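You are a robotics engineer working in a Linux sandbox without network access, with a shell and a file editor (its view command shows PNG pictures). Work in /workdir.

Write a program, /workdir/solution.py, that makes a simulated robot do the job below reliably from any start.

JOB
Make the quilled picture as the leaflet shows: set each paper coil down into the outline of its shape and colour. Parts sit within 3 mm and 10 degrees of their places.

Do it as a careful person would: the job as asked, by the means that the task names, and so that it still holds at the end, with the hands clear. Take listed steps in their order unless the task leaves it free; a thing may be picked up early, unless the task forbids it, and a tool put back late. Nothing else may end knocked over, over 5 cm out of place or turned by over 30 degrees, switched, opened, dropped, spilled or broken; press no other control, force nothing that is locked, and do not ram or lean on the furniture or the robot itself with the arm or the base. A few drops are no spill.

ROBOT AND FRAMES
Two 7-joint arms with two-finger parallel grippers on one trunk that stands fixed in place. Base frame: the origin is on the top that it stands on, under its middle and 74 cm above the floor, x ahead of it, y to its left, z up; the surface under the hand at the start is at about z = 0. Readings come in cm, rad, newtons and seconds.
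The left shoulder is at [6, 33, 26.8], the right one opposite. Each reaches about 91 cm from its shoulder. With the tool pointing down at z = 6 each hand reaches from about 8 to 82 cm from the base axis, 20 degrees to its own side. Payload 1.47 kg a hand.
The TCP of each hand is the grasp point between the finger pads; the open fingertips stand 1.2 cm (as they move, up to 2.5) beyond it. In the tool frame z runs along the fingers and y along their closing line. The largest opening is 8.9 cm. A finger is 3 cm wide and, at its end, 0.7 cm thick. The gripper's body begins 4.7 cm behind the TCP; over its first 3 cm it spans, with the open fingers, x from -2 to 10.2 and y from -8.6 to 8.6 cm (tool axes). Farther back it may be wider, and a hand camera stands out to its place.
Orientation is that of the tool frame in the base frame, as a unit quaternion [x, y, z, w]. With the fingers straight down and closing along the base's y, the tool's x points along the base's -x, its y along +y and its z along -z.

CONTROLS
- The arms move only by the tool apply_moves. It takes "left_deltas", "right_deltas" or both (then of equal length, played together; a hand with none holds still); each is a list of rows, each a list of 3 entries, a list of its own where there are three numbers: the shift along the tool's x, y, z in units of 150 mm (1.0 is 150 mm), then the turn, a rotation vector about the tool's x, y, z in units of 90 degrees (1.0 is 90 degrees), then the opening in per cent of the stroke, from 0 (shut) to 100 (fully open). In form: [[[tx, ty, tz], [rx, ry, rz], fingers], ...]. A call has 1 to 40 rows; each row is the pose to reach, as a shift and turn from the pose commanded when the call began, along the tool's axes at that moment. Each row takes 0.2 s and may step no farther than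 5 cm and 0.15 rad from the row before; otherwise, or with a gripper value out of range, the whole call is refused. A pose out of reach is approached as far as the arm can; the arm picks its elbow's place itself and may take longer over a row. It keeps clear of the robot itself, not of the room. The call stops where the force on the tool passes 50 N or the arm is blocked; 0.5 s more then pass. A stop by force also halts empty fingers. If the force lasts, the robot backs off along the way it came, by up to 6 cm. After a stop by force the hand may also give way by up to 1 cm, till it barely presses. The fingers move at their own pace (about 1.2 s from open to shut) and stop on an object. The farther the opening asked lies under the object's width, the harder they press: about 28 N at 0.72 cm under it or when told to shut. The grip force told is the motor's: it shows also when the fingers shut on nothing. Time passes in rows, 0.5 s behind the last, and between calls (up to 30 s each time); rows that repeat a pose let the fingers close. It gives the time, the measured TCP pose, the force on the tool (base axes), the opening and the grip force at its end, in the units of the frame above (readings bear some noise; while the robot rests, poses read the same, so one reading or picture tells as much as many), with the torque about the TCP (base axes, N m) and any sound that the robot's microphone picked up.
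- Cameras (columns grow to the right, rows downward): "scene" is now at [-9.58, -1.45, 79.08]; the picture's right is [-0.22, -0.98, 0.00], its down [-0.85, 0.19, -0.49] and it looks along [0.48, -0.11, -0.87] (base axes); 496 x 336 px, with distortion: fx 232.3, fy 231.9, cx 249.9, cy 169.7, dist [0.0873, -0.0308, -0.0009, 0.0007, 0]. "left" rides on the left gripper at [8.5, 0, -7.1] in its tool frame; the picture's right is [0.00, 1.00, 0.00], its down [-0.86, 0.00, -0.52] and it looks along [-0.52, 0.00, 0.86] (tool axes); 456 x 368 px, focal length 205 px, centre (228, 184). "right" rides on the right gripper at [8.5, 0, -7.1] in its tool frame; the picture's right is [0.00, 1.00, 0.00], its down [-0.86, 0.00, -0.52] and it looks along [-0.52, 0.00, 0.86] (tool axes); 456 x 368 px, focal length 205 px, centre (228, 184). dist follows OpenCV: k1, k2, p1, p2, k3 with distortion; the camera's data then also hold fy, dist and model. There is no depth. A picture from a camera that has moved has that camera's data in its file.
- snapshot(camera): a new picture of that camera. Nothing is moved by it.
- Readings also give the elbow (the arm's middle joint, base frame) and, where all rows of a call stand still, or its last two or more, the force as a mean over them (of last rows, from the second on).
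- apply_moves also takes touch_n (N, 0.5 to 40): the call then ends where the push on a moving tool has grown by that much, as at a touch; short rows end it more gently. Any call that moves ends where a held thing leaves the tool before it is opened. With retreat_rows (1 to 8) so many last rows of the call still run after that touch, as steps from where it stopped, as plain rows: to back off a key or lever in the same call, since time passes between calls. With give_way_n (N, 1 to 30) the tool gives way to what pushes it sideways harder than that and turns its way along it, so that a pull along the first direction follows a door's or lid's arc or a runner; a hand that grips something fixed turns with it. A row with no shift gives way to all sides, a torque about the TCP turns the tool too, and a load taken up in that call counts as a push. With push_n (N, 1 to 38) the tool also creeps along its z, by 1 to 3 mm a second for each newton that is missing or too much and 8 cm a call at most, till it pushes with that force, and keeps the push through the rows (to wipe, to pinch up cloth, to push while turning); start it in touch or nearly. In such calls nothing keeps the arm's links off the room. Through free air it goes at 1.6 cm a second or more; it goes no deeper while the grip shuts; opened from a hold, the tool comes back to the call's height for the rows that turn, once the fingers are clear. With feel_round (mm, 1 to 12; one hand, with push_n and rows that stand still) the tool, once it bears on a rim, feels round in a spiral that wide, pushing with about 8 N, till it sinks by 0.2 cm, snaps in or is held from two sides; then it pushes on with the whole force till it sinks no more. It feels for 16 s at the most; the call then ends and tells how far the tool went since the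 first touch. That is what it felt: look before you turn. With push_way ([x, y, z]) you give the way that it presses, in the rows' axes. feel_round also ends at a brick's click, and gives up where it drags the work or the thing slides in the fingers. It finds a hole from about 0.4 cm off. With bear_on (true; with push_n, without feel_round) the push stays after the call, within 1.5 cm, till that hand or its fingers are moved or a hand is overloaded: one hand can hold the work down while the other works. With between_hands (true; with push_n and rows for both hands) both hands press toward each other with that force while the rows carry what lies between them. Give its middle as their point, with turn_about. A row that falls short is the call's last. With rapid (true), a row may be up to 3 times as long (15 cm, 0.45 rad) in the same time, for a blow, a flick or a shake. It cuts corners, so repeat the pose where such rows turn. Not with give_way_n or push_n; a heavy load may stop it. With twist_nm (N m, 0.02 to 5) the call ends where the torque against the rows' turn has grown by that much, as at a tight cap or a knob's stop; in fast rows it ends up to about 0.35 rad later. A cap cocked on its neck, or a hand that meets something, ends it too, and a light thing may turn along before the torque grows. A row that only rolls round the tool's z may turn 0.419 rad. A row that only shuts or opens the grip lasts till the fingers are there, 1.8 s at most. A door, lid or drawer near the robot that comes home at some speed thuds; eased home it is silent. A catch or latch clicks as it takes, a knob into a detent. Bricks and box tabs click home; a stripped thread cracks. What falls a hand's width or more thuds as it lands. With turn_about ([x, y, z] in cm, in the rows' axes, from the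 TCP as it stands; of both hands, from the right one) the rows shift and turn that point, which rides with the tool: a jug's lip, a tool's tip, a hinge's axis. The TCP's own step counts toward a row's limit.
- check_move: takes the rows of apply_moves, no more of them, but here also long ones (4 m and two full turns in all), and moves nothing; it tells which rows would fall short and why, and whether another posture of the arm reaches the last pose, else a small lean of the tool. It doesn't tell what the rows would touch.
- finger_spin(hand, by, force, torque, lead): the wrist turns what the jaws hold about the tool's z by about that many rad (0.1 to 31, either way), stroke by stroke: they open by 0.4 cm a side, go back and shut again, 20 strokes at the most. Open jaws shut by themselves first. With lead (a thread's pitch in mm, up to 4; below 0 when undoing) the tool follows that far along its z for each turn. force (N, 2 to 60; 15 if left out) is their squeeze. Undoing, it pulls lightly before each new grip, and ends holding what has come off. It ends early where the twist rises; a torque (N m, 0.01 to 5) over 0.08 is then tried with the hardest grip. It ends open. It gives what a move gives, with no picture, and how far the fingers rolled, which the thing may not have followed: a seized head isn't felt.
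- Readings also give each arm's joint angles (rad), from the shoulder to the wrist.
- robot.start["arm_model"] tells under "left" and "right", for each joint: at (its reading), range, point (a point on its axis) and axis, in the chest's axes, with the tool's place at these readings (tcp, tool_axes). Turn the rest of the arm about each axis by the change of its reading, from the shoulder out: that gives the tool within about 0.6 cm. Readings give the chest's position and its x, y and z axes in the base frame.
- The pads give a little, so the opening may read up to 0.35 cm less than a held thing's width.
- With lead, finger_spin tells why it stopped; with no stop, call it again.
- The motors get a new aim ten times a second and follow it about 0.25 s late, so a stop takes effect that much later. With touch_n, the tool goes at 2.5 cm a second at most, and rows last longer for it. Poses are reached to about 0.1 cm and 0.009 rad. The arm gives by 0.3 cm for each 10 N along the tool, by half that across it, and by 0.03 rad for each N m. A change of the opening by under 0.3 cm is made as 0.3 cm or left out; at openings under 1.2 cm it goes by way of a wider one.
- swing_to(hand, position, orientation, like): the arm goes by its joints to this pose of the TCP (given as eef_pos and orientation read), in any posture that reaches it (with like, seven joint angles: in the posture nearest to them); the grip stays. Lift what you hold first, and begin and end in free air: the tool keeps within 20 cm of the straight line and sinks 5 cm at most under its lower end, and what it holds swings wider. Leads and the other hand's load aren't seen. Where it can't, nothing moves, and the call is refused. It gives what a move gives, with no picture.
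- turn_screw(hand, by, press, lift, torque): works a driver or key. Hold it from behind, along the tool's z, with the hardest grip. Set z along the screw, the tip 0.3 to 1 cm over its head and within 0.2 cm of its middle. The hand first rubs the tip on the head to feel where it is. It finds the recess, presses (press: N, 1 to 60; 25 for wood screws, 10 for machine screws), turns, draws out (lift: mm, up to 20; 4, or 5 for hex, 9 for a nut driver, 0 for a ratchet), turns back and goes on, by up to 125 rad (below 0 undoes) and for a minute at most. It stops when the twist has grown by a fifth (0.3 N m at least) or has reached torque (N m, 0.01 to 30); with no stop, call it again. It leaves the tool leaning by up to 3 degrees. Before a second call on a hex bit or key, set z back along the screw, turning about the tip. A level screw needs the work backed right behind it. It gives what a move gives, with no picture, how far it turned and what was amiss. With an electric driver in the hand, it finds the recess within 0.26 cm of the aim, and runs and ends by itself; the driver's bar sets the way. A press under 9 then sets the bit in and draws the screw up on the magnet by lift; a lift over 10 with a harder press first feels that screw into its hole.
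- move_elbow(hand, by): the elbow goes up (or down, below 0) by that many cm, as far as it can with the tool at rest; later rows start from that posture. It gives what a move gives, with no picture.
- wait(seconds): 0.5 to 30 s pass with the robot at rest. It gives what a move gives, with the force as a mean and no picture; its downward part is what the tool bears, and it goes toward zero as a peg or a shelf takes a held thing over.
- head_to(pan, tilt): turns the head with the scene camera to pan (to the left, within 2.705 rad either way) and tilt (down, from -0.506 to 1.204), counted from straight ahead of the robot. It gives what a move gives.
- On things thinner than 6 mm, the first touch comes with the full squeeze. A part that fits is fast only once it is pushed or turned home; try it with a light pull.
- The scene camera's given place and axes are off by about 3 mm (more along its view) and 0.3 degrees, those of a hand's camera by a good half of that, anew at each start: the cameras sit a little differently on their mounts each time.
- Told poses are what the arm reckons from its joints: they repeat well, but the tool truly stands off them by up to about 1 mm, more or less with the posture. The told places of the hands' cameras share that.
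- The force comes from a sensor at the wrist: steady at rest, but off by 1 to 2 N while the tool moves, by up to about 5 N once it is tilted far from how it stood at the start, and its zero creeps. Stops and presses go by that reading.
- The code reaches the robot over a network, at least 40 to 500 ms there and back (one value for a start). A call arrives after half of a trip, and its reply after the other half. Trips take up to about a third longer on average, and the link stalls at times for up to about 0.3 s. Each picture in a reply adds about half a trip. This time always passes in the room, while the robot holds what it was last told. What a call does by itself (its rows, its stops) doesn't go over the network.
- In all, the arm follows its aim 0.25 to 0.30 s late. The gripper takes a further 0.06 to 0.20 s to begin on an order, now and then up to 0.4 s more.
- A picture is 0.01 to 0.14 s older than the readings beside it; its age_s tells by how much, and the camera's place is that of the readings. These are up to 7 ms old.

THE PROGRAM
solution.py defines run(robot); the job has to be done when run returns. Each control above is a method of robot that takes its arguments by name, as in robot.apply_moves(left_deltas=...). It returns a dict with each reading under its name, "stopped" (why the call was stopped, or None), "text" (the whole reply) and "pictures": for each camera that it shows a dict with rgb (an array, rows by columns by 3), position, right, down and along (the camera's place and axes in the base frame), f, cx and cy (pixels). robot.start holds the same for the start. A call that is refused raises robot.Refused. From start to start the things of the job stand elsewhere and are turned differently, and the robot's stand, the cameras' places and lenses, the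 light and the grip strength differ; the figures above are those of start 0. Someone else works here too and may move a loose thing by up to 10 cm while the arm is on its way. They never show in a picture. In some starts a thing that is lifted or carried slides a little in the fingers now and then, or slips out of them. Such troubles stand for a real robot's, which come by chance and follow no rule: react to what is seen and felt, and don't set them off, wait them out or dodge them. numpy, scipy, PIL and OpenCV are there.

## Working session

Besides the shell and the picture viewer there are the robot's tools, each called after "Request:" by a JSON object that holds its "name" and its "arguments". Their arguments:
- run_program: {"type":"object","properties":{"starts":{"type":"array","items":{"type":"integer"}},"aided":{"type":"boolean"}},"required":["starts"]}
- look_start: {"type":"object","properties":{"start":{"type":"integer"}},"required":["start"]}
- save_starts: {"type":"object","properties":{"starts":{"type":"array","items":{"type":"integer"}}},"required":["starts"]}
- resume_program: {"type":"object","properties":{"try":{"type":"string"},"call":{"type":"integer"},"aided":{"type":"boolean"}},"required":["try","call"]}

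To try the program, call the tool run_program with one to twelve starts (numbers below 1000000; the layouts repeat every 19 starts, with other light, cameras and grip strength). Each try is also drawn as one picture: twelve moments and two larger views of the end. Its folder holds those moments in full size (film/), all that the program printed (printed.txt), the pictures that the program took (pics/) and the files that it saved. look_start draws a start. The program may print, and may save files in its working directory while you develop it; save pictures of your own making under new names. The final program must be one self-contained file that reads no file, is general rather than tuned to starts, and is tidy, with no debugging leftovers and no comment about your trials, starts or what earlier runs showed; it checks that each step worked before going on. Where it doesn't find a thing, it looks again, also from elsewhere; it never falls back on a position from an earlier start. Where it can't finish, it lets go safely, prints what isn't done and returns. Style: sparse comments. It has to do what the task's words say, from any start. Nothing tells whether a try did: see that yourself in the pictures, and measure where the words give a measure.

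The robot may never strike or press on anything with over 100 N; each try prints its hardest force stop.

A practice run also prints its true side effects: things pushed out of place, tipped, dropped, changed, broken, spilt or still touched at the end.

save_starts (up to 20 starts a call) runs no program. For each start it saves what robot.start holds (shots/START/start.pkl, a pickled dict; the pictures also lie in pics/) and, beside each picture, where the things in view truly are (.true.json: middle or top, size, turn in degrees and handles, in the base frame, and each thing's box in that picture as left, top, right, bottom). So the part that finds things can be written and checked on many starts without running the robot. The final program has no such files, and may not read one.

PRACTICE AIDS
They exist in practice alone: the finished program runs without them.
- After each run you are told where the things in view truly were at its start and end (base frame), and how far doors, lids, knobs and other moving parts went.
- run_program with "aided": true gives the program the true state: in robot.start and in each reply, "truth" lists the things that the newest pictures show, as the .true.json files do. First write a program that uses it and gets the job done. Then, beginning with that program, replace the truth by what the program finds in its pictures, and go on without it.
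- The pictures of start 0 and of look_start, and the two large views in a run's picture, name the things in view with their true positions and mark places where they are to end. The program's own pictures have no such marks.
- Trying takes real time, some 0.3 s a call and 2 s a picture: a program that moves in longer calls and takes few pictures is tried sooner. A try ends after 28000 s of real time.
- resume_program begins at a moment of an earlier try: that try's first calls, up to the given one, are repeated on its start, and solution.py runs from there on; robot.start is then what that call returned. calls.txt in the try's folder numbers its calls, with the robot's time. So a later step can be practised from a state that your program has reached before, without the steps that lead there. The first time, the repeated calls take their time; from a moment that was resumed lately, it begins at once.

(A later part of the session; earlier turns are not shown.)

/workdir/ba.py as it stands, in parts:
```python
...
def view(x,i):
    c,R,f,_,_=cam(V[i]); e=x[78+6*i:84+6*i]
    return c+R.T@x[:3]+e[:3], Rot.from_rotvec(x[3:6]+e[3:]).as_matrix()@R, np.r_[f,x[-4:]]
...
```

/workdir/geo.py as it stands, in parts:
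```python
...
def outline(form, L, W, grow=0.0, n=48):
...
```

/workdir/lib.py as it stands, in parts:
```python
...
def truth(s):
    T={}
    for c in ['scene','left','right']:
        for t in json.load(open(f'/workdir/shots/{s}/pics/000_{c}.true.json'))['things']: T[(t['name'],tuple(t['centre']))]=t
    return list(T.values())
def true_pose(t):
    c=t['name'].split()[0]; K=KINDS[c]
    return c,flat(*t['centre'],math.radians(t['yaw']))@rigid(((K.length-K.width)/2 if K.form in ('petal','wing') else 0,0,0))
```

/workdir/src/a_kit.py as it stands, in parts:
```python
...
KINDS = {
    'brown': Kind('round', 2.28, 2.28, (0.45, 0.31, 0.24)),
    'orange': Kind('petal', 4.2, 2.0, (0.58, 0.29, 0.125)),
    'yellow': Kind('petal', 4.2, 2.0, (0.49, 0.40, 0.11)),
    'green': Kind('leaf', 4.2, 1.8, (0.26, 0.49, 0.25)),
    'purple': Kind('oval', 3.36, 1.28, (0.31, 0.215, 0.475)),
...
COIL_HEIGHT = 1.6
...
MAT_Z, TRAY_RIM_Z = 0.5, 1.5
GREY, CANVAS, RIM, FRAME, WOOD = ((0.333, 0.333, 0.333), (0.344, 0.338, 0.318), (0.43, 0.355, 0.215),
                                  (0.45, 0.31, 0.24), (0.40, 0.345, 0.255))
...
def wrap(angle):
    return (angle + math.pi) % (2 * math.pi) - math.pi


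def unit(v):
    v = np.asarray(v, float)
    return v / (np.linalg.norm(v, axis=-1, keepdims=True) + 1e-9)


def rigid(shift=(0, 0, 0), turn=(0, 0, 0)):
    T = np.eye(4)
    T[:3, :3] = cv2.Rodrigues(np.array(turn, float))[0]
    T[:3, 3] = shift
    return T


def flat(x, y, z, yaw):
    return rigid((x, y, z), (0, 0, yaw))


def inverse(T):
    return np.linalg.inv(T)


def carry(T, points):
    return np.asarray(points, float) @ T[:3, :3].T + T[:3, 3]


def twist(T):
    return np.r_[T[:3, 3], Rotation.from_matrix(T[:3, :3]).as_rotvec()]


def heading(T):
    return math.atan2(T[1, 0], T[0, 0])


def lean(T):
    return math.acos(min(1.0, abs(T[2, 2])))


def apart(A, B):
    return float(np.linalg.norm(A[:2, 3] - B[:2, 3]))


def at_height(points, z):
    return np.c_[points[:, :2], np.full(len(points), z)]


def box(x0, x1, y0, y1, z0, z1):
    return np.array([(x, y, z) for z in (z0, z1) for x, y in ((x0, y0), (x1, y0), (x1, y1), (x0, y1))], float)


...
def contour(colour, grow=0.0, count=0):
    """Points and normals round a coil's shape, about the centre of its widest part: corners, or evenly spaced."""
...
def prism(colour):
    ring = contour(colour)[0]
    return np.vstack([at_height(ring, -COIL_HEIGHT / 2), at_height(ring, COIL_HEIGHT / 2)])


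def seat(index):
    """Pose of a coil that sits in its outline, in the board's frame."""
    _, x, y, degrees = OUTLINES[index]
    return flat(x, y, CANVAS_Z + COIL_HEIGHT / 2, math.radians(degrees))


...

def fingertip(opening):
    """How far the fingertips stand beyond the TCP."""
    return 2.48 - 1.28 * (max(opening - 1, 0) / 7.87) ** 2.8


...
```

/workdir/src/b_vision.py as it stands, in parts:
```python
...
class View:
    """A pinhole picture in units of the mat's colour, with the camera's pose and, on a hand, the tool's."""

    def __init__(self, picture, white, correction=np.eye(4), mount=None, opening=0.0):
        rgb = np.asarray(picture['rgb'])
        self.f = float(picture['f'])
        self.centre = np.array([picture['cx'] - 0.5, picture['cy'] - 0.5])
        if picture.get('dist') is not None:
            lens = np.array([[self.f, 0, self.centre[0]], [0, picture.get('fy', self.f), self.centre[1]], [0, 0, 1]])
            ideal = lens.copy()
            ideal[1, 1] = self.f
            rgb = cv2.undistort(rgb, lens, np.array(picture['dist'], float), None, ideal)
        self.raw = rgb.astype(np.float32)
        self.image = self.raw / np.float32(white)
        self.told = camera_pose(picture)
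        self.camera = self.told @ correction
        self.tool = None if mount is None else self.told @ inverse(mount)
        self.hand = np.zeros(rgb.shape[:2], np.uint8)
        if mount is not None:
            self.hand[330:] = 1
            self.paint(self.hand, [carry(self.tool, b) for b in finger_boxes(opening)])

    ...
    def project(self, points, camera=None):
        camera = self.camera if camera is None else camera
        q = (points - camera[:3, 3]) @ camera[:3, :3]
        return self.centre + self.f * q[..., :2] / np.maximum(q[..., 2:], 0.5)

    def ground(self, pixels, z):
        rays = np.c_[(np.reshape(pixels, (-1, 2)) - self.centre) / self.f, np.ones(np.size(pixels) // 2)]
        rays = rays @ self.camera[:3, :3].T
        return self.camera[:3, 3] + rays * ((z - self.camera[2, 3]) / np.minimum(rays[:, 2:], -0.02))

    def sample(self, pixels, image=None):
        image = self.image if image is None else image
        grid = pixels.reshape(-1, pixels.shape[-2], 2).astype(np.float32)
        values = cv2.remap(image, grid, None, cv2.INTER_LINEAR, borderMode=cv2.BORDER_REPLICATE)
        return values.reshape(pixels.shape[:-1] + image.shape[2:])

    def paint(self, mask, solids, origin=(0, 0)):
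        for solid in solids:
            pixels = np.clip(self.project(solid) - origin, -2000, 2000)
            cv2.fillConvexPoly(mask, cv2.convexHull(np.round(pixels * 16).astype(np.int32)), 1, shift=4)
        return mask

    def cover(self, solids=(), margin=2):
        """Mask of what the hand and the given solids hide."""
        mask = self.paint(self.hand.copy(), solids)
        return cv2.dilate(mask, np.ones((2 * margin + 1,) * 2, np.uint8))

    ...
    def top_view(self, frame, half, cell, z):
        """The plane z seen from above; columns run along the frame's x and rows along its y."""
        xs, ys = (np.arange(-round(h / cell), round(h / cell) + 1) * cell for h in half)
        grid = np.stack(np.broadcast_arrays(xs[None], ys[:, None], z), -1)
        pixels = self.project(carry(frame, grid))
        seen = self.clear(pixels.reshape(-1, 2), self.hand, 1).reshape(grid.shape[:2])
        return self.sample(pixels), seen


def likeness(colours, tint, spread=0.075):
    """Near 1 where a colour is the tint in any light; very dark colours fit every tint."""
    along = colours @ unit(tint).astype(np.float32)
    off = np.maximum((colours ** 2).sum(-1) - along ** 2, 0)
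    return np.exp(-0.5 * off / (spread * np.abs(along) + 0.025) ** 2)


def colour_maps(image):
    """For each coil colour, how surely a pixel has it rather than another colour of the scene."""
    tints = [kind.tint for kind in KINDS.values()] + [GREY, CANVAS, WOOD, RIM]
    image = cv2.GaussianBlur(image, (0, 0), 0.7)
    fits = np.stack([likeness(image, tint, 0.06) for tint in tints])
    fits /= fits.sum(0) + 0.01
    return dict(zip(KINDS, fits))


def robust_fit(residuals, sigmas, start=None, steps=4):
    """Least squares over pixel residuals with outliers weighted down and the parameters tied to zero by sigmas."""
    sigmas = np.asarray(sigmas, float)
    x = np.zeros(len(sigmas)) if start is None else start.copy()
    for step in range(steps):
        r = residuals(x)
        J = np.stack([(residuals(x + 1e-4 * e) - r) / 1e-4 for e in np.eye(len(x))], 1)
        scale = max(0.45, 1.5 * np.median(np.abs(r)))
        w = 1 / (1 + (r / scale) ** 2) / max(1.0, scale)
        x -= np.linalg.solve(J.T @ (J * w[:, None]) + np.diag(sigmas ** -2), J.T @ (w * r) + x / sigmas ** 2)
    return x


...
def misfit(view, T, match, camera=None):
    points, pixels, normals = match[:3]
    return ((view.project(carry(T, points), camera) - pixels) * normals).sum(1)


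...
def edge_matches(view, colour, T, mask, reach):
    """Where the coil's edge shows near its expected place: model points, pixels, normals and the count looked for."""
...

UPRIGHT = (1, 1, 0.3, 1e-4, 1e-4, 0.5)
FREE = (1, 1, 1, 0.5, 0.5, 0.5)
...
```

```bash
cd /workdir; python3 - <<'E'
s=open('src/b_vision.py').read()
a=s.index('def colour_maps'); b=s.index('def robust_fit')
s=s[:a]+s[b:]
s=s.replace('''        return self.sample(pixels), seen

''','''        return self.sample(pixels), seen

    def evidence(self, colour):
        """For each pixel, from -1 to 1, whether it has this coil colour rather than another colour of the scene."""
        if not self.fits:
            smooth = cv2.GaussianBlur(self.image, (0, 0), 0.6)
            tints = {name: kind.tint for name, kind in KINDS.items()} | dict(enumerate((GREY, CANVAS, WOOD, RIM)))
            self.fits.update({name: likeness(smooth, tint, 0.06) for name, tint in tints.items()})
        own, rival = self.fits[colour], np.max([fit for name, fit in self.fits.items() if name != colour], 0)
        return (own - rival) / (own + rival + 0.02)

''')
s=s.replace('''        self.hand = np.zeros(rgb.shape[:2], np.uint8)
''','''        self.fits = {}
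        self.hand = np.zeros(rgb.shape[:2], np.uint8)
''')
s=s.replace('''        if mount is not None:
            self.hand[330:] = 1
''','''        if opening is not None:
            self.tool = self.told @ inverse(CAMERA_MOUNT)
            self.hand[330:] = 1
''').replace("mount=None, opening=0.0","opening=None").replace("self.tool = None if mount is None else self.told @ inverse(mount)","self.tool = None")
open('src/b_vision.py','w').write(s)
s=open('src/a_kit.py').read()
s=s.replace('''def fingertip(''','''CAMERA_MOUNT = rigid((8.51, 0, -7.035), (-0.4262, -0.4262, 1.5285))


def fingertip(''')
open('src/a_kit.py','w').write(s)
E
cat > src/c_spot.py <<'E'
def resting_poses(colour, lying):
    """The ways in which a coil can rest on a level surface at z = 0."""
    form, length, width, _ = KINDS[colour]
    pointed = form in ('petal', 'wing')
    if lying:
        slope = math.asin(width / (2 * length - width)) if pointed else 0.0
        rest = rigid((0, 0, width / 2), (0, -slope, 0)) @ rigid(turn=(np.pi / 2, 0, 0))
    else:
        rest = rigid((0, 0, COIL_HEIGHT / 2))
    span = 360 if pointed else 1 if form == 'round' and not lying else 180
    return [flat(0, 0, 0, math.radians(degrees)) @ rest for degrees in range(0, span, 15)]


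def match_shape(view, colour, evidence, foot, poses):
    """Slides the coil's image in each pose over the evidence round a foot point; gives the pose that covers most."""
    centre = view.project(foot + (0, 0, COIL_HEIGHT / 2))
    scale = view.f / max(3.0, (foot - view.camera[:3, 3]) @ view.camera[:3, 2])
    half = int(scale * (0.5 * KINDS[colour].length + 1.3)) + 2
    slack = int(scale * 1.6) + 2
    corner = np.round(centre).astype(int) - half
    size = 2 * (half + slack) + 1
    patch = cv2.warpAffine(evidence, np.float32([[1, 0, slack - corner[0]], [0, 1, slack - corner[1]]]), (size, size))
    best = (None, -np.inf)
    for pose in poses:
        T = rigid(foot - np.r_[carry(pose, prism(colour).mean(0))[:2], 0]) @ pose
        template = view.paint(np.zeros((2 * half + 1,) * 2, np.float32), [carry(T, prism(colour))], corner)
        _, score, _, place = cv2.minMaxLoc(cv2.matchTemplate(patch, template, cv2.TM_CCORR))
        if score > best[1]:
            T[:3, 3] = view.ground(view.project(T[:3, 3]) + np.array(place) - slack, T[2, 3])[0]
            best = (T, score)
    return best[0]


def coverage(view, colour, T, evidence, hidden):
    """Share of a coil's image that is in sight, and how much more its colour shows inside that image than round it."""
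    inside = view.paint(np.zeros(hidden.shape, np.uint8), [carry(T, prism(colour))])
    area = cv2.contourArea(cv2.convexHull(view.project(carry(T, prism(colour))).astype(np.float32)))
    kernel = np.ones((3, 3), np.uint8)
    ring = (cv2.dilate(inside, kernel, iterations=4) > cv2.dilate(inside, kernel)) & (hidden == 0)
    core = (cv2.erode(inside, kernel) > 0) & (hidden == 0)
    if core.sum() < 4 or ring.sum() < 4:
        return 0.0, 0.0
    seen = min(1.0, (inside > hidden).sum() / area)
    return seen, float((evidence[core] > -0.3).mean() - (evidence[ring] > 0.4).mean())


def spot_coils(view, colour, hidden, floor):
    """Poses and scores of this colour's coils; floor gives the surface's height at a place, or None if none can lie there."""
    evidence = np.where(hidden > 0, 0, view.evidence(colour)).astype(np.float32)
    blobs = cv2.morphologyEx((evidence > 0.35).astype(np.uint8), cv2.MORPH_OPEN, np.ones((2, 2), np.uint8))
    count, _, stats, centres = cv2.connectedComponentsWithStats(blobs)
    found, taken = [], np.zeros_like(hidden)
    for k in sorted(range(1, count), key=lambda k: -stats[k, cv2.CC_STAT_AREA])[:12]:
        foot = view.ground(centres[k], MAT_Z + COIL_HEIGHT / 2)[0]
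        distance = np.linalg.norm(foot - view.camera[:3, 3])
        area = stats[k, cv2.CC_STAT_AREA] * (distance / view.f) ** 2
        if floor(foot) is None or taken[tuple(np.round(centres[k][::-1]).astype(int))] or not 0.7 < area < 40:
            continue
        z = floor(foot)
        foot = view.ground(centres[k], z + COIL_HEIGHT / 2)[0] - (0, 0, COIL_HEIGHT / 2)
        best = (None, 0.0)
        for lying in (False, True) if distance < 25 else (False,):
            T = match_shape(view, colour, evidence, foot, resting_poses(colour, lying))
            agree = 0.7
            if distance < 45:
                T, agree = fit_coil([view], colour, level_about(T), LEVEL, reaches=(3, 1.5, 1.5), attitude=T)
            seen, contrast = coverage(view, colour, T, evidence, hidden)
            score = min(seen / 0.6, 1.0) * contrast * (0.5 + 0.5 * agree) - 0.05 * lying
            if score > best[1]:
                best = (T, score)
            if score > 0.9:
                break
        if best[1] > 0.45:
            found.append(best)
            view.paint(taken, [carry(best[0], prism(colour))])
    return found
E
python3 - <<'E'
s=open('/workdir/src/b_vision.py').read()
a=s.index('UPRIGHT = ')
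s=s[:a]+'''LEVEL = (1, 1, 0.01, 1e-4, 1e-4, 0.5)
FREE = (1, 1, 1, 0.5, 0.5, 0.5)


def nudged(T, x):
    """A pose shifted by x[:3] and turned about its own origin by x[3:6], both along the outer axes."""
    return rigid(T[:3, 3] + x[:3], x[3:6]) @ rigid(-T[:3, 3]) @ T


def fit_coil(views, colour, guess, sigmas, solids=(), reaches=(5, 3, 1.5, 1.5)):
    """Refines a coil's pose on its edge in the pictures; also gives the share of the visible edge that agrees."""
    masks = [view.cover(solids) for view in views]
    sigmas, x = np.r_[sigmas, 0.08], np.zeros(7)
    if KINDS[colour].form == 'round' and lean(guess) < 0.1:
        sigmas[5] = 1e-4

    def residuals(x):
        return np.concatenate([misfit(v, nudged(guess, x), m) + x[6] for v, m in zip(views, matches)])
    for reach in reaches:
        matches = [edge_matches(v, colour, nudged(guess, x), m, reach) for v, m in zip(views, masks)]
        if sum(len(m[0]) for m in matches) < 10:
            return guess, 0.0
        x = robust_fit(residuals, sigmas, x, 3)
    return nudged(guess, x), (np.abs(residuals(x)) < 0.8).sum() / sum(m[3] for m in matches)


'''
open('/workdir/src/b_vision.py','w').write(s)
s=open('/workdir/src/c_spot.py').read().replace("level_about(T), LEVEL, reaches=(3, 1.5, 1.5), attitude=T)","T, LEVEL, reaches=(3, 1.5, 1.5))")
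open('/workdir/src/c_spot.py','w').write(s)
E
cat > t11.py <<'E'
from lib import *
import time
S=pickle.load(open('scene19.pkl','rb'))
def mk(b,tr):
    def floor(p):
        x,y,_=carry(inverse(tr),p)
        if x>17 and abs(y)<32 or x>30 or p[0]<0 or abs(y)>52: return None
        return MAT_Z if abs(x)<15.2 and abs(y)<39.8 else 0.0
    return floor
for s in range(19):
    st=pickle.load(open(f'shots/{s}/start.pkl','rb')); b,w,tr=S[s]; v=View(st['pictures']['scene'],w); t0=time.time()
    hid=v.cover([carry(b,box(-13.4,13.4,-10.4,10.4,.5,2.7))],1); TR=[true_pose(t) for t in truth(s)[1:]]
    out=[];n=0
    for c in KINDS:
        for T,sc in spot_coils(v,c,hid,mk(b,tr)):
            n+=1
            d=[(apart(T,X),X) for cc,X in TR if cc==c and apart(T,X)<3]
            if not d or d[0][0]>1: out.append(f"{c}({T[0,3]:.0f},{T[1,3]:.0f}){sc:.2f}"+(f"!{d[0][0]:.1f}" if d else ''))
    print(s,n,round(time.time()-t0,1),*out)
E
python3 t11.py
```

```text
0 15 0.3 orange(46,20)0.65!1.4 orange(37,-33)0.55!1.4 orange(30,-40)0.62!1.7 yellow(43,12)0.55!1.8 yellow(47,-24)0.66!1.1 pink(30,-33)0.76 red(32,20)0.55
1 15 0.2 orange(33,-27)0.72!1.8 yellow(32,-13)0.49!1.1 yellow(39,-27)0.61!1.1 green(26,34)0.59!1.1 pink(32,-19)0.85
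2 16 0.2 orange(44,-24)0.57!1.2 yellow(26,-24)0.57!1.8 red(27,22)0.55 red(20,15)0.49
3 7 0.1 orange(47,-11)0.54!1.1 orange(37,-21)0.45!1.5 pink(30,-21)0.85
4 16 0.2 orange(27,-15)0.60!1.3 green(42,14)0.61!1.5 pink(26,-20)0.85 red(27,32)0.62 red(20,25)0.59 red(9,-16)0.85
5 12 0.1 orange(37,-29)0.52!1.2 yellow(48,16)0.64!1.6 pink(38,24)0.85!1.1 pink(30,-29)0.85
6 4 0.1
7 7 0.1 orange(45,12)0.52!1.1
8 12 0.2 orange(37,-21)0.48!1.4 orange(46,-14)0.65!1.3 orange(31,-28)0.56!1.4 yellow(47,15)0.69!1.0 blue(23,-23)0.69!1.0 blue(37,-14)0.75!1.1 pink(31,-21)0.77
9 11 0.2 orange(39,-21)0.62!1.2 yellow(33,-12)0.48!1.5 pink(32,-20)0.85 red(22,-22)0.64
10 8 0.2 yellow(27,-31)0.67!1.5 yellow(27,8)0.50!1.3
11 13 0.2 orange(36,-34)0.57!1.6 orange(45,19)0.64!1.1 orange(47,-25)0.75!1.5 yellow(30,-27)0.67!1.5 purple(43,-35)0.75!1.1 pink(30,-34)0.85 red(24,12)0.61
12 16 0.2 orange(27,-27)0.48!1.2 yellow(26,-12)0.62!1.3 pink(26,-19)0.85 red(22,-24)0.71 red(27,34)0.62
13 16 0.2 orange(39,-31)0.51!1.2 orange(32,-38)0.69!1.5 pink(32,-31)0.85 red(31,23)0.51
14 11 0.2 orange(47,-3)0.49!1.3 pink(31,-34)0.71
15 7 0.2 orange(46,24)0.62!1.2
16 15 0.2 orange(40,24)0.62!1.1 orange(34,-30)0.58!1.3 yellow(41,16)0.67!2.2 yellow(34,-37)0.60!2.0 yellow(27,19)0.57!2.0 green(20,24)0.64!1.4 green(32,16)0.73!1.1 purple(41,-30)0.85!1.2 blue(23,-25)0.80!1.0 blue(34,-23)0.80!1.2 pink(34,24)0.73!1.6 pink(27,-30)0.85 red(22,-38)0.66 red(27,24)0.51
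17 12 0.2 red(22,-33)0.85 red(30,12)0.53
18 16 0.2 orange(38,-41)0.57!1.3 yellow(31,5)0.57!1.4 yellow(44,5)0.54!1.8 pink(37,13)0.79!1.0 pink(31,-41)0.85 red(30,13)0.64 red(24,5)0.69 red(25,-52)0.61
```

```bash
cd /workdir; cat > src/d_table.py <<'E'
# ---------------------------------------------------------------- what lies where

class Coil:
    def __init__(self, colour, pose, distance=0.0, score=1.0):
        self.colour, self.pose, self.distance, self.score = colour, pose, distance, score
        self.failed = []

    @property
    def solid(self):
        return carry(self.pose, prism(self.colour))


class Obstacle:
    """An upright convex block round some points."""

    def __init__(self, points, owner=None):
        ring = cv2.convexHull(points[:, :2].astype(np.float32))[:, 0].astype(float)
        ring = cv2.approxPolyDP(ring.astype(np.float32), 0.02, True)[:, 0].astype(float)
        sides = unit(np.roll(ring, -1, 0) - ring)
        self.normals = np.c_[sides[:, 1], -sides[:, 0]]
        self.offsets = (self.normals * ring).sum(1)
        self.top, self.owner = points[:, 2].max(), owner

    def gap(self, points):
        """Least clearance of the points; heights are known better than places, so they count double."""
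        beside = (points[:, :2] @ self.normals.T - self.offsets).max(1)
        return float(np.maximum(beside, 2 * (points[:, 2] - self.top)).min())


def border(size, width, z0, z1):
    x, y = np.array(size) / 2
    return [box(-x, -x + width, -y, y, z0, z1), box(x - width, x, -y, y, z0, z1),
            box(-x, x, -y, -y + width, z0, z1), box(-x, x, y - width, y, z0, z1)]


class Table:
    def __init__(self, board, tray):
        self.board, self.tray = board, tray
        self.coils, self.filled = [], set()

    def empty_outlines(self, colour):
        return [i for i, outline in enumerate(OUTLINES) if outline[0] == colour and i not in self.filled]

    def seated(self):
        return [Coil(OUTLINES[i][0], self.board @ seat(i)) for i in self.filled]

    def solids(self, but=None):
        return [coil.solid for coil in self.seated() + self.coils if coil is not but]

    def on_board(self, point, margin=0.0):
        return bool((np.abs(carry(inverse(self.board), point)[:2]) < np.array(BOARD_SIZE) / 2 + margin).all())

    def in_tray(self, point, margin=0.0):
        return bool((np.abs(carry(inverse(self.tray), point)[:2]) < np.array(TRAY_SIZE) / 2 + margin).all())

    def floor(self, point):
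        if self.overhang(np.array([[point[0], point[1], 0.0]])) > 0 or point[0] < -5:
            return None
        return CANVAS_Z if self.on_board(point) else MAT_Z if self.in_tray(point, 0.3) else 0.0

    def overhang(self, points):
        """How far the points reach into the space kept for the leaflet, which leans back behind the tray, or the walls."""
        x, y, z = carry(inverse(self.tray), points).T
        limit = np.minimum(TRAY_SIZE[0] / 2 + 2.4 + 0.47 * z + 2 * np.maximum(np.abs(y) - 30, 0), 32)
        return float(np.maximum(x - limit, np.abs(y) - 58).max())

    def obstacles(self):
        x, y = np.array(BOARD_SIZE) / 2
        outer = np.array(TRAY_SIZE) + 2 * TRAY_RIM_WIDTH
        blocks = [Obstacle(carry(self.board, box(-x, x, -y, y, 0, RIM_Z))), Obstacle(box(-200, 200, -200, 200, -1, 0)),
                  Obstacle(carry(self.tray, box(-outer[0] / 2, outer[0] / 2, -outer[1] / 2, outer[1] / 2, 0, MAT_Z)))]
        blocks += [Obstacle(carry(self.tray, b)) for b in border(outer, TRAY_RIM_WIDTH, 0, TRAY_RIM_Z)]
        return blocks + [Obstacle(coil.solid, coil) for coil in self.seated() + self.coils]

    def lookalikes(self, colour):
        """Parts of the picture itself that have a coil's colour."""
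        parts = [coil.solid for coil in self.seated()]
        for i in self.empty_outlines(colour):
            ring = carry(self.board @ seat(i), contour(colour, 0.3)[0])
            parts.append(np.vstack([at_height(ring, CANVAS_Z), at_height(ring, RIM_Z)]))
        if colour in ('brown', 'orange', 'red'):
            parts += [carry(self.board, b) for b in border(np.add(BOARD_SIZE, 0.2), FRAME_WIDTH + 0.2, MAT_Z, RIM_Z + 0.1)]
        return parts

    def update(self, view, held=()):
        """Takes the loose coils of a picture into the list, and strikes those whose place it shows to be bare."""
        eye = view.camera[:3, 3]
        for colour in KINDS:
            if not self.empty_outlines(colour):
                self.coils = [coil for coil in self.coils if coil.colour != colour]
                continue
            hidden = view.cover(self.lookalikes(colour) + list(held), 1)
            unseen = [coil for coil in self.coils if coil.colour == colour]
            for pose, score in spot_coils(view, colour, hidden, self.floor):
                distance = float(np.linalg.norm(pose[:3, 3] - eye))
                coil = min(unseen, key=lambda coil: apart(coil.pose, pose), default=None)
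                if coil is None or apart(coil.pose, pose) > 2.5:
                    self.coils.append(Coil(colour, pose, distance, score))
                    continue
                unseen.remove(coil)
                better = distance / score ** 2 < 1.3 * coil.distance / coil.score ** 2
                if better or apart(coil.pose, pose) > 0.05 * distance / score:
                    coil.pose, coil.distance, coil.score = pose, distance, score
            for coil in unseen:
                if np.linalg.norm(coil.pose[:3, 3] - eye) < max(22.0, coil.distance):
                    others = view.cover(self.lookalikes(colour) + list(held) + self.solids(coil), 1)
                    seen, contrast = coverage(view, colour, coil.pose, view.evidence(colour), others)
                    if seen > 0.6 and contrast < 0.3:
                        self.coils.remove(coil)


E
cat > src/e_hand.py <<'E'
# ---------------------------------------------------------------- the hands

STROKE = 8.87
TRAVEL_Z = 7.8
WRIST_LENGTH, WRIST_OFFSET = 24.67, 7.6
NEAREST_WRIST, FARTHEST_WRIST = 14.0, 63.3
WRIST_TURN = math.radians(152)
POINT_DOWN = np.diag([1.0, -1.0, -1.0, 1.0])


def tool_pose(position, yaw, tilt=(0, 0)):
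    """The tool pointing down with its camera toward yaw, then tilted by a level rotation vector."""
    return rigid(position, (tilt[0], tilt[1], 0)) @ rigid(turn=(0, 0, yaw)) @ POINT_DOWN


def yaw_and_tilt(tool):
    axis = np.cross((0, 0, -1), tool[:3, 2])
    tilt = unit(axis) * math.atan2(np.linalg.norm(axis), -tool[2, 2])
    return heading(rigid(turn=-tilt) @ tool), tilt[:2]


def hand_corners(opening):
    """Outermost points of the camera, the finger links, the body and the fingertips, in the tool frame."""
    links, tips = 4.4 + opening / 2, 0.7 + opening / 2
    return np.vstack([box(7, 10.4, -2.2, 2.2, -4.5, -8), box(-2.2, 2.2, -links, links, -3.5, -8),
                      box(-4, 4, -5.5, 5.5, -7, -15), box(-1.5, 1.5, -tips, tips, 0, 2.5)])


def finger_points(opening):
    """Points over the end faces of both fingers and of their thicker roots, in the tool frame."""
    tip = fingertip(opening)
    across = [(0.0, tip), (0.35, tip), (0.7, tip), (1.0, tip - 1.5), (1.3, tip - 1.5), (2.6, tip - 3.2)]
    half = np.array([(x, opening / 2 + y, z) for x in np.linspace(-1.5, 1.5, 13) for y, z in across])
    return np.vstack([half, half * (1, -1, 1)])


class Hand:
    def __init__(self, robot, side, table):
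        self.robot, self.side, self.table = robot, side, table
        self.sign = 1 if side == 'left' else -1
        self.shoulder = np.array([6.0, 33.0 * self.sign, 26.8])
        self.correction, self.white = np.eye(4), None
        self.bias = np.zeros(3)
        self.opening = STROKE
        self.hold = None
        self.read(robot.start)

    def read(self, reply):
        self.pose = rigid(self.bias + reply[self.side + '_eef_pos'],
                          Rotation.from_quat(reply[self.side + '_orientation']).as_rotvec())
        self.width, self.squeeze = reply[self.side + '_gripper_width'], reply[self.side + '_grip_force']
        self.force = np.array(reply[self.side + '_ft_force'], float)
        self.elbow = np.array(reply[self.side + '_elbow'], float)
        self.stopped = reply['stopped']

    def snapshot(self):
        return self.robot.snapshot(camera=self.side)['pictures'][self.side]

    def look(self):
        view = View(self.snapshot(), self.white, self.correction, self.width)
        self.bias += 0.4 * np.clip(view.tool[:3, 3] - self.pose[:3, 3], -0.2, 0.2)
        self.pose = view.tool
        return view

    def bearing(self, point):
        return math.atan2(point[1] - self.shoulder[1], point[0] - self.shoulder[0])

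    def turn(self, tool):
        """The wrist's turn: zero where the camera stands on the side away from the shoulder."""
        return wrap(yaw_and_tilt(tool)[0] - self.bearing(tool[:3, 3]))

    def wrist(self, tool):
        """The wrist joint's distance from the arm's upright axis, and from the shoulder."""
        flange = tool[:3, 3] - WRIST_LENGTH * tool[:3, 2] - self.shoulder
        out = np.hypot(*flange[:2])
        slope = math.atan2(-(tool[:2, 2] @ flange[:2]) / out, -tool[2, 2])
        radius = out - WRIST_OFFSET * math.cos(slope)
        return radius, math.hypot(radius, flange[2] + WRIST_OFFSET * math.sin(slope))

    def reaches(self, tool, opening):
        radius, stretch = self.wrist(tool)
        corners = carry(tool, hand_corners(opening))
        return (radius >= NEAREST_WRIST and stretch <= FARTHEST_WRIST and abs(self.turn(tool)) <= WRIST_TURN
                and self.table.overhang(corners) <= 0 and corners[:24, 2].min() > 4.0)

    def path(self, start, end):
        """Poses from start to end that unwind the wrist the right way and bend round the shoulder and the leaflet."""
        turns = self.turn(start), self.turn(end)
        tilts = yaw_and_tilt(start)[1], yaw_and_tilt(end)[1]
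        nearest = min(NEAREST_WRIST + 0.3, self.wrist(start)[0], self.wrist(end)[0])
        corners = hand_corners(max(self.opening, self.width))
        poses = []
        for t in np.linspace(0, 1, 61):
            position = start[:3, 3] + t * (end[:3, 3] - start[:3, 3])
            spare = min(1.0, 8 * t, 8 * (1 - t))
            for _ in range(6):
                bearing = self.bearing(position)
                pose = tool_pose(position, bearing + turns[0] + t * (turns[1] - turns[0]),
                                 tilts[0] + t * (tilts[1] - tilts[0]))
                outward = nearest + spare - self.wrist(pose)[0]
                back = self.table.overhang(carry(pose, corners)) + 0.7 * spare if 0 < t < 1 else 0.0
                if max(outward, back) < 0.01:
                    break
                position = position + max(outward, 0) * np.array([math.cos(bearing), math.sin(bearing), 0])
                position = position - min(max(back, 0), 4.0) * self.table.tray[:3, 0]
            poses.append(pose)
        return poses

    def rows(self, poses):
        back = inverse(self.pose)
        rows, last = [], np.zeros(3)
        for pose in poses:
            step = twist(back @ pose)
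            other_way = step[3:] - 2 * np.pi * unit(step[3:])
            last = min(step[3:], other_way, key=lambda turn: np.linalg.norm(turn - last))
            rows.append([(step[:3] / 15).tolist(), (last / (np.pi / 2)).tolist(), 100 * self.opening / STROKE])
        return rows

    def play(self, poses, **options):
        for k in range(0, len(poses), 40):
            self.read(self.robot.apply_moves(**{self.side + '_deltas': self.rows(poses[k:k + 40])}, **options))
            if self.stopped:
                return False
        return True

    def line(self, start, end, step):
        shift, turn = np.split(twist(inverse(start) @ end), 2)
        count = max(1, math.ceil(np.linalg.norm(shift) / step), math.ceil(np.linalg.norm(turn) / 0.1))
        return [start @ rigid(shift * k / count, turn * k / count) for k in range(1, count + 1)]

    def slide(self, end, step=1.5, **options):
        return self.play(self.line(self.pose, end, step), **options)

    def route(self, end, quick):
        poses, start = [], self.pose
        if start[2, 3] < TRAVEL_Z - 0.3:
            start = raised(start, TRAVEL_Z - start[2, 3])
            poses = self.line(self.pose, start, 1.4) + [start]
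        dense = self.path(start, end)
        steps = np.array([twist(inverse(a) @ b) for a, b in zip(dense, dense[1:])])
        effort = np.maximum(np.linalg.norm(steps[:, :3], axis=1) / 4.4,
                            np.linalg.norm(steps[:, 3:], axis=1) / (0.24 if quick else 0.135))
        done = np.r_[0, np.cumsum(effort + 1e-6)]
        ease = min(0.35, done[-1] / 3)
        marks = np.r_[np.linspace(ease, done[-1] - ease, math.ceil(done[-1] - 2 * ease) + 1), done[-1]]
        for place in np.interp(marks, done, np.arange(len(dense))):
            k = min(int(place), len(steps) - 1)
            poses.append(dense[k] @ rigid(*np.split(steps[k] * (place - k), 2)))
        return poses

    def travel(self, end):
        """Rises clear of the coils and goes to a pose at or above the travel height; tells whether it got there."""
        quick = self.hold is None
        self.play(self.route(end, quick), **({'rapid': True} if quick else {}))
        miss = twist(inverse(self.pose) @ end)
        return np.linalg.norm(miss[:3]) < 0.8 and np.linalg.norm(miss[3:]) < 0.06

    def could_travel(self, end, last):
        dense = self.path(raised(self.pose, max(0.0, TRAVEL_Z - self.pose[2, 3])), end)
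        return 'every row is in reach' in self.robot.check_move(
            **{self.side + '_deltas': self.rows(dense[10::10] + [last])})['text']

    def set_opening(self, opening):
        self.opening = float(np.clip(opening, 0, STROKE))
        self.play([self.pose])

    def raise_elbow(self):
        """Brings the elbow back up where it has swung to one side."""
        bearing = self.bearing(self.pose[:3, 3] - WRIST_LENGTH * self.pose[:3, 2])
        if abs((self.elbow - self.shoulder) @ (-math.sin(bearing), math.cos(bearing), 0)) > 7:
            try:
                self.read(self.robot.move_elbow(hand=self.side, by=20))
            except self.robot.Refused:
                pass


def raised(T, height):
    return rigid((0, 0, height)) @ T


E
cat > src/f_plan.py <<'E'
# ---------------------------------------------------------------- choosing a grip

Grasp = namedtuple('Grasp', 'cost coil hand tool width opening hold')
Target = namedtuple('Target', 'cost outline rest')
RELEASE = 0.45
LEAST_GAP = 0.18
DETOUR_COST = 25.0


def clearance(obstacles, tool, opening, but=None):
    points = carry(tool, finger_points(opening))
    return min(block.gap(points) for block in obstacles if but is None or block.owner is not but)


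def tightness(gap):
    return 25 * max(0.0, 0.7 - gap) ** 2


def nearby(obstacles, point):
    return [block for block in obstacles if block.gap(np.array([[point[0], point[1], -9.0]])) < 7]


def travel_cost(hand, start, end):
    return max(apart(start, end) / 22, abs(hand.turn(start) - hand.turn(end)) / 0.8)


def needed_tilt(hand, point):
    """The least outward lean that keeps the wrist far enough from the arm's own base."""
    bearing = hand.bearing(point)
    for degrees in [0] + list(range(4, 40, 2)):
        tilt = math.radians(degrees) * np.array([-math.sin(bearing), math.cos(bearing)])
        tool = tool_pose(point, bearing, tilt) @ rigid((0, 0, -2.4))
        if hand.wrist(tool)[0] > NEAREST_WRIST + (0.8 if degrees else 0.0):
            break
    return tilt


def settled(hold):
    """A coil's pose in the tool frame once the flat pads have squared it up."""
    roll = math.asin(hold[1, 2]) * -np.sign(hold[2, 2])
    return nudged(hold, np.r_[0, 0, 0, -roll, 0, 0])


def grasps(coil, hand):
    """Ways for the hand to take a standing coil by its upper part, with the jaws on opposite sides."""
    tilt = needed_tilt(hand, coil.pose[:3, 3])
    round_coil = KINDS[coil.colour].form == 'round'
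    top = carry(coil.pose, at_height(contour(coil.colour)[0], COIL_HEIGHT / 2))
    for degrees in range(0, 360, 15):
        axes = tool_pose(coil.pose[:3, 3], heading(coil.pose) + math.radians(degrees), tilt)
        ring = carry(inverse(axes), top)
        one, other = ring[ring[:, 1].argmin()], ring[ring[:, 1].argmax()]
        width = other[1] - one[1]
        if abs(other[0] - one[0]) > 0.2 * width:
            continue
        roll = abs(axes[:3, 1] @ coil.pose[:3, 2])
        cost = 30 * roll + (0 if round_coil or degrees % 180 == 0 else 2) + 8 * (width > KINDS[coil.colour].width + 0.4)
        cost += 4 * max(0.0, abs(hand.turn(axes)) - 2.2)
        for shift, shift_cost in ((0, 0), (0.5, 0.6), (-0.5, 0.6), (0.95, 2.5), (-0.95, 2.5)):
            for depth, depth_cost in ((0.8, 0), (0.42, 5)):
                for spare, spare_cost in ((1.1, 0), (0.6, 2.5)):
                    opening = width + spare + 2 * depth * roll
                    centre = (one + other) / 2 + (shift, 0, 0)
                    centre[2] = max(one[2], other[2]) + depth - fingertip(width)
                    tool = axes @ rigid(centre)
                    repeats = sum(apart(tool, old) < 1 and abs(wrap(heading(tool) - heading(old))) < 0.4
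                                  for old in coil.failed)
                    yield Grasp(cost + shift_cost + depth_cost + spare_cost + 12 * repeats, coil, hand, tool, width,
                                opening, settled(inverse(tool) @ coil.pose))


def twins(colour):
    """Turns about its own axis after which a coil looks the same."""
    step = {'round': 20, 'leaf': 180, 'oval': 180}.get(KINDS[colour].form, 360)
    return [flat(0, 0, 0, math.radians(degrees)) for degrees in range(0, 360, step)]


class Planner:
    """Weighs grips and outlines against each other for the table as it lies now; costs are roughly seconds."""

    def __init__(self, table):
        self.table = table
        self.obstacles = table.obstacles()
        self.round_outline = {}

    def target(self, hand, colour, hold, width, start):
        """The best empty outline for a coil held like this, or None."""
        if lean(hold) > math.radians(5):
            return None
        options = []
        for index in self.table.empty_outlines(colour):
            rest = self.table.board @ seat(index)
            for twin in twins(colour):
                tool = rest @ twin @ inverse(hold)
                cost = travel_cost(hand, start, tool) + 4 * max(0.0, abs(hand.turn(tool)) - 2.2)
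                options.append((cost + 0.5 * max(0.0, hand.wrist(tool)[1] - 56), index, twin, tool))
        best = None
        for cost, index, twin, tool in sorted(options, key=lambda option: option[0]):
            if best and cost >= best.cost:
                break
            if not hand.reaches(tool, width + RELEASE):
                continue
            if index not in self.round_outline:
                self.round_outline[index] = nearby(self.obstacles, tool[:3, 3])
            blocks = self.round_outline[index]
            gap = min(clearance(blocks, tool, width), clearance(blocks, tool, width + RELEASE))
            beside = [block for block in blocks if block.owner]
            cost += tightness(clearance(beside, tool, width + RELEASE)) if beside else 0
            if gap > LEAST_GAP and (not best or cost < best.cost):
                best = Target(cost, index, seat(index) @ twin)
        return best

    def grasp(self, coils, hands, barred=()):
        """The best grip on any of the coils, and whether it also serves to set the coil into an outline."""
        options = []
        for coil in coils:
            blocks = nearby(self.obstacles, coil.pose[:3, 3])
            across = carry(inverse(self.table.tray), coil.pose[:3, 3])[1]
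            for hand in hands:
                if hand.sign * across > -24:
                    detour = 8 * (hand.sign * across < -14) + 3 * (hand.pose[2, 3] > 15)
                    options += [(g.cost + detour + 0.6 * travel_cost(hand, hand.pose, g.tool), g, blocks)
                                for g in grasps(coil, hand)]
        best = (np.inf, None, False)
        for cost, g, blocks in sorted(options, key=lambda option: option[0]):
            if cost + 1 >= best[0]:
                break
            if not g.hand.reaches(g.tool, g.opening) or any(np.allclose(g.tool[:3, :3], T[:3, :3]) for T in barred):
                continue
            gap = min(clearance(blocks, g.tool, opening, g.coil) for opening in (g.width, g.opening))
            if gap > LEAST_GAP:
                target = self.target(g.hand, g.coil.colour, g.hold, g.width, g.tool)
                cost += tightness(gap) + (target.cost if target else DETOUR_COST)
                best = min(best, (cost, g, target is not None), key=lambda option: option[0])
        return best[1:]


E
cat > t12.py <<'E'
from lib import *
import time
S=pickle.load(open('scene19.pkl','rb'))
class R: pass
for s in range(19):
    st=pickle.load(open(f'shots/{s}/start.pkl','rb')); b,w,tr=S[s]; tb=truth(s)[0]; b=flat(tb['centre'][0],tb['centre'][1],0,math.radians(tb['yaw']))
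    T=Table(b,tr); T.coils=[Coil(*true_pose(t)) for t in truth(s)[1:]]
    r=R(); r.start=st; H=[Hand(r,x,T) for x in ('left','right')]; t0=time.time(); out=[]
    for step in LEAFLET_STEPS:
        while (cs:=[c for c in T.coils if c.colour in step]):
            P=Planner(T); g,direct=P.grasp(cs,H)
            if g is None: out.append('NONE '+str([(c.colour,c.pose[:2,3]) for c in cs])); [T.coils.remove(c) for c in cs]; break
            T.coils.remove(g.coil)
            note=f"{g.coil.colour}:{g.hand.side[0]} c{g.cost:.1f} w{g.width:.1f}+{g.opening-g.width:.1f} x{g.hold[0,3]:.1f} z{g.hold[2,3]:.1f} yaw{math.degrees(wrap(heading(g.hold))):.0f} lean{math.degrees(lean(g.tool)):.0f} turn{math.degrees(g.hand.turn(g.tool)):.0f}"
            if direct:
                t=P.target(g.hand,g.coil.colour,g.hold,g.width,g.tool); T.filled.add(t.outline); g.hand.pose=raised(b@t.rest@inverse(g.hold),3)
                if g.cost>2.4 or t.cost>6: out.append(note+f' t{t.cost:.1f}')
            else: out.append('RELAY '+note); T.filled.add(T.empty_outlines(g.coil.colour)[0])
    print(s,round(time.time()-t0,1),' | '.join(out))
E
python3 t12.py
```

```text
0 1.1 orange:r c5.0 w2.0+1.1 x0.0 z2.9 yaw-180 lean0 turn34 t0.8 | yellow:l c5.6 w2.0+1.1 x0.5 z2.9 yaw-180 lean0 turn-121 t3.3 | blue:r c12.0 w2.0+1.3 x-0.1 z2.6 yaw0 lean14 turn-106 t2.6
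1 1.1 yellow:r c5.6 w2.0+1.1 x-0.5 z2.9 yaw0 lean0 turn62 t0.9 | green:l c9.0 w1.8+1.2 x0.0 z2.7 yaw-0 lean8 turn-73 t1.2 | RELAY blue:r c9.4 w2.1+1.4 x-1.2 z2.2 yaw178 lean22 turn152
2 1.4 orange:r c5.0 w2.0+1.1 x0.0 z2.9 yaw-180 lean0 turn-76 t3.1 | RELAY green:l c4.3 w1.8+1.3 x-0.1 z2.4 yaw180 lean10 turn145 | pink:r c5.1 w1.6+1.3 x0.0 z2.4 yaw-15 lean6 turn88 t1.5
3 1.1 orange:l c5.6 w2.0+1.1 x-0.5 z2.9 yaw-180 lean0 turn-95 t7.2 | green:l c9.9 w1.8+1.2 x0.0 z2.7 yaw-0 lean10 turn-70 t1.2
4 1.1 orange:r c8.1 w2.0+1.2 x0.0 z2.7 yaw180 lean6 turn-84 t3.1 | yellow:r c5.6 w2.0+1.1 x-0.5 z2.9 yaw0 lean0 turn54 t0.9 | green:l c5.0 w1.8+1.1 x0.0 z2.9 yaw-180 lean0 turn-51 t0.9 | RELAY green:l c14.3 w1.7+1.3 x0.6 z2.6 yaw-1 lean18 turn-72 | RELAY blue:r c5.8 w2.1+1.3 x0.7 z2.3 yaw-15 lean18 turn21
5 1.3 orange:r c3.1 w2.0+0.6 x0.5 z2.5 yaw0 lean0 turn-10 t1.1 | yellow:l c5.6 w2.0+1.1 x0.5 z2.9 yaw-180 lean0 turn110 t1.9 | green:l c4.8 w1.8+1.2 x1.0 z2.4 yaw-0 lean6 turn-48 t1.1 | blue:l c5.6 w2.1+1.1 x-0.5 z2.9 yaw0 lean0 turn-55 t0.7 | blue:l c5.0 w2.1+1.1 x0.0 z2.9 yaw0 lean0 turn-31 t2.8
6 1.2 green:l c8.4 w1.8+1.2 x0.1 z2.7 yaw-0 lean8 turn-55 t1.1
7 1.1 yellow:l c5.6 w2.0+1.1 x0.5 z2.9 yaw-180 lean0 turn-100 t3.0
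8 1.1 orange:r c3.1 w2.0+0.6 x0.5 z2.5 yaw-180 lean0 turn-94 t3.4 | yellow:l c8.1 w2.0+0.6 x0.5 z2.9 yaw-180 lean0 turn102 t1.9 | green:l c9.9 w1.8+1.2 x0.0 z2.7 yaw-0 lean10 turn-70 t1.2 | blue:r c7.4 w2.1+1.2 x-0.4 z2.8 yaw0 lean6 turn35 t3.3
9 1.1 yellow:l c5.6 w2.0+1.1 x0.5 z2.9 yaw-180 lean0 turn-101 t2.6 | green:l c9.8 w1.8+1.2 x-0.1 z2.7 yaw180 lean10 turn112 t3.0 | blue:r c7.9 w2.1+1.2 x-0.4 z2.8 yaw-0 lean6 turn-45 t1.5
10 1.0 yellow:r c3.7 w2.0+1.3 x-0.5 z2.4 yaw-0 lean6 turn-89 t2.6
11 1.1 orange:l c7.2 w2.0+1.1 x-0.5 z2.9 yaw-180 lean0 turn-149 t1.1 | yellow:l c5.9 w2.0+1.1 x0.5 z2.9 yaw-180 lean0 turn-130 t3.5
12 1.0 green:l c14.6 w1.7+1.4 x-0.6 z2.6 yaw179 lean18 turn103 t1.9 | NONE [('blue', array([ 16.567, -30.524]))]
13 1.0 blue:r c4.5 w2.1+1.1 x-1.0 z2.5 yaw15 lean0 turn88 t2.1
14 1.2 orange:l c5.0 w2.0+1.1 x0.0 z2.9 yaw0 lean0 turn-41 t0.5 | blue:r c2.6 w2.1+1.1 x0.5 z2.5 yaw-165 lean0 turn29 t1.4
15 1.1 orange:r c5.0 w2.0+1.1 x0.0 z2.9 yaw0 lean0 turn-112 t0.8 | RELAY yellow:r c0.4 w2.0+1.1 x0.0 z2.5 yaw-180 lean0 turn132 | blue:r c9.6 w2.1+1.2 x-0.1 z2.7 yaw-0 lean10 turn119 t2.3
16 1.3 orange:r c7.6 w2.0+1.2 x0.0 z2.8 yaw180 lean6 turn-55 t1.6 | orange:r c5.0 w2.0+1.1 x0.0 z2.9 yaw0 lean0 turn56 t3.7 | RELAY green:l c4.0 w1.8+1.3 x0.6 z2.4 yaw-1 lean12 turn-34 | blue:r c11.2 w2.1+1.3 x-0.0 z2.6 yaw-180 lean12 turn-92 t3.6
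17 1.0 RELAY orange:r c15.0 w4.2+1.1 x0.0 z2.8 yaw90 lean0 turn81 | yellow:l c5.6 w2.0+1.1 x-0.5 z2.9 yaw0 lean0 turn110 t0.7
18 1.1 RELAY blue:r c7.9 w2.1+1.1 x0.1 z2.8 yaw-165 lean10 turn-10
```

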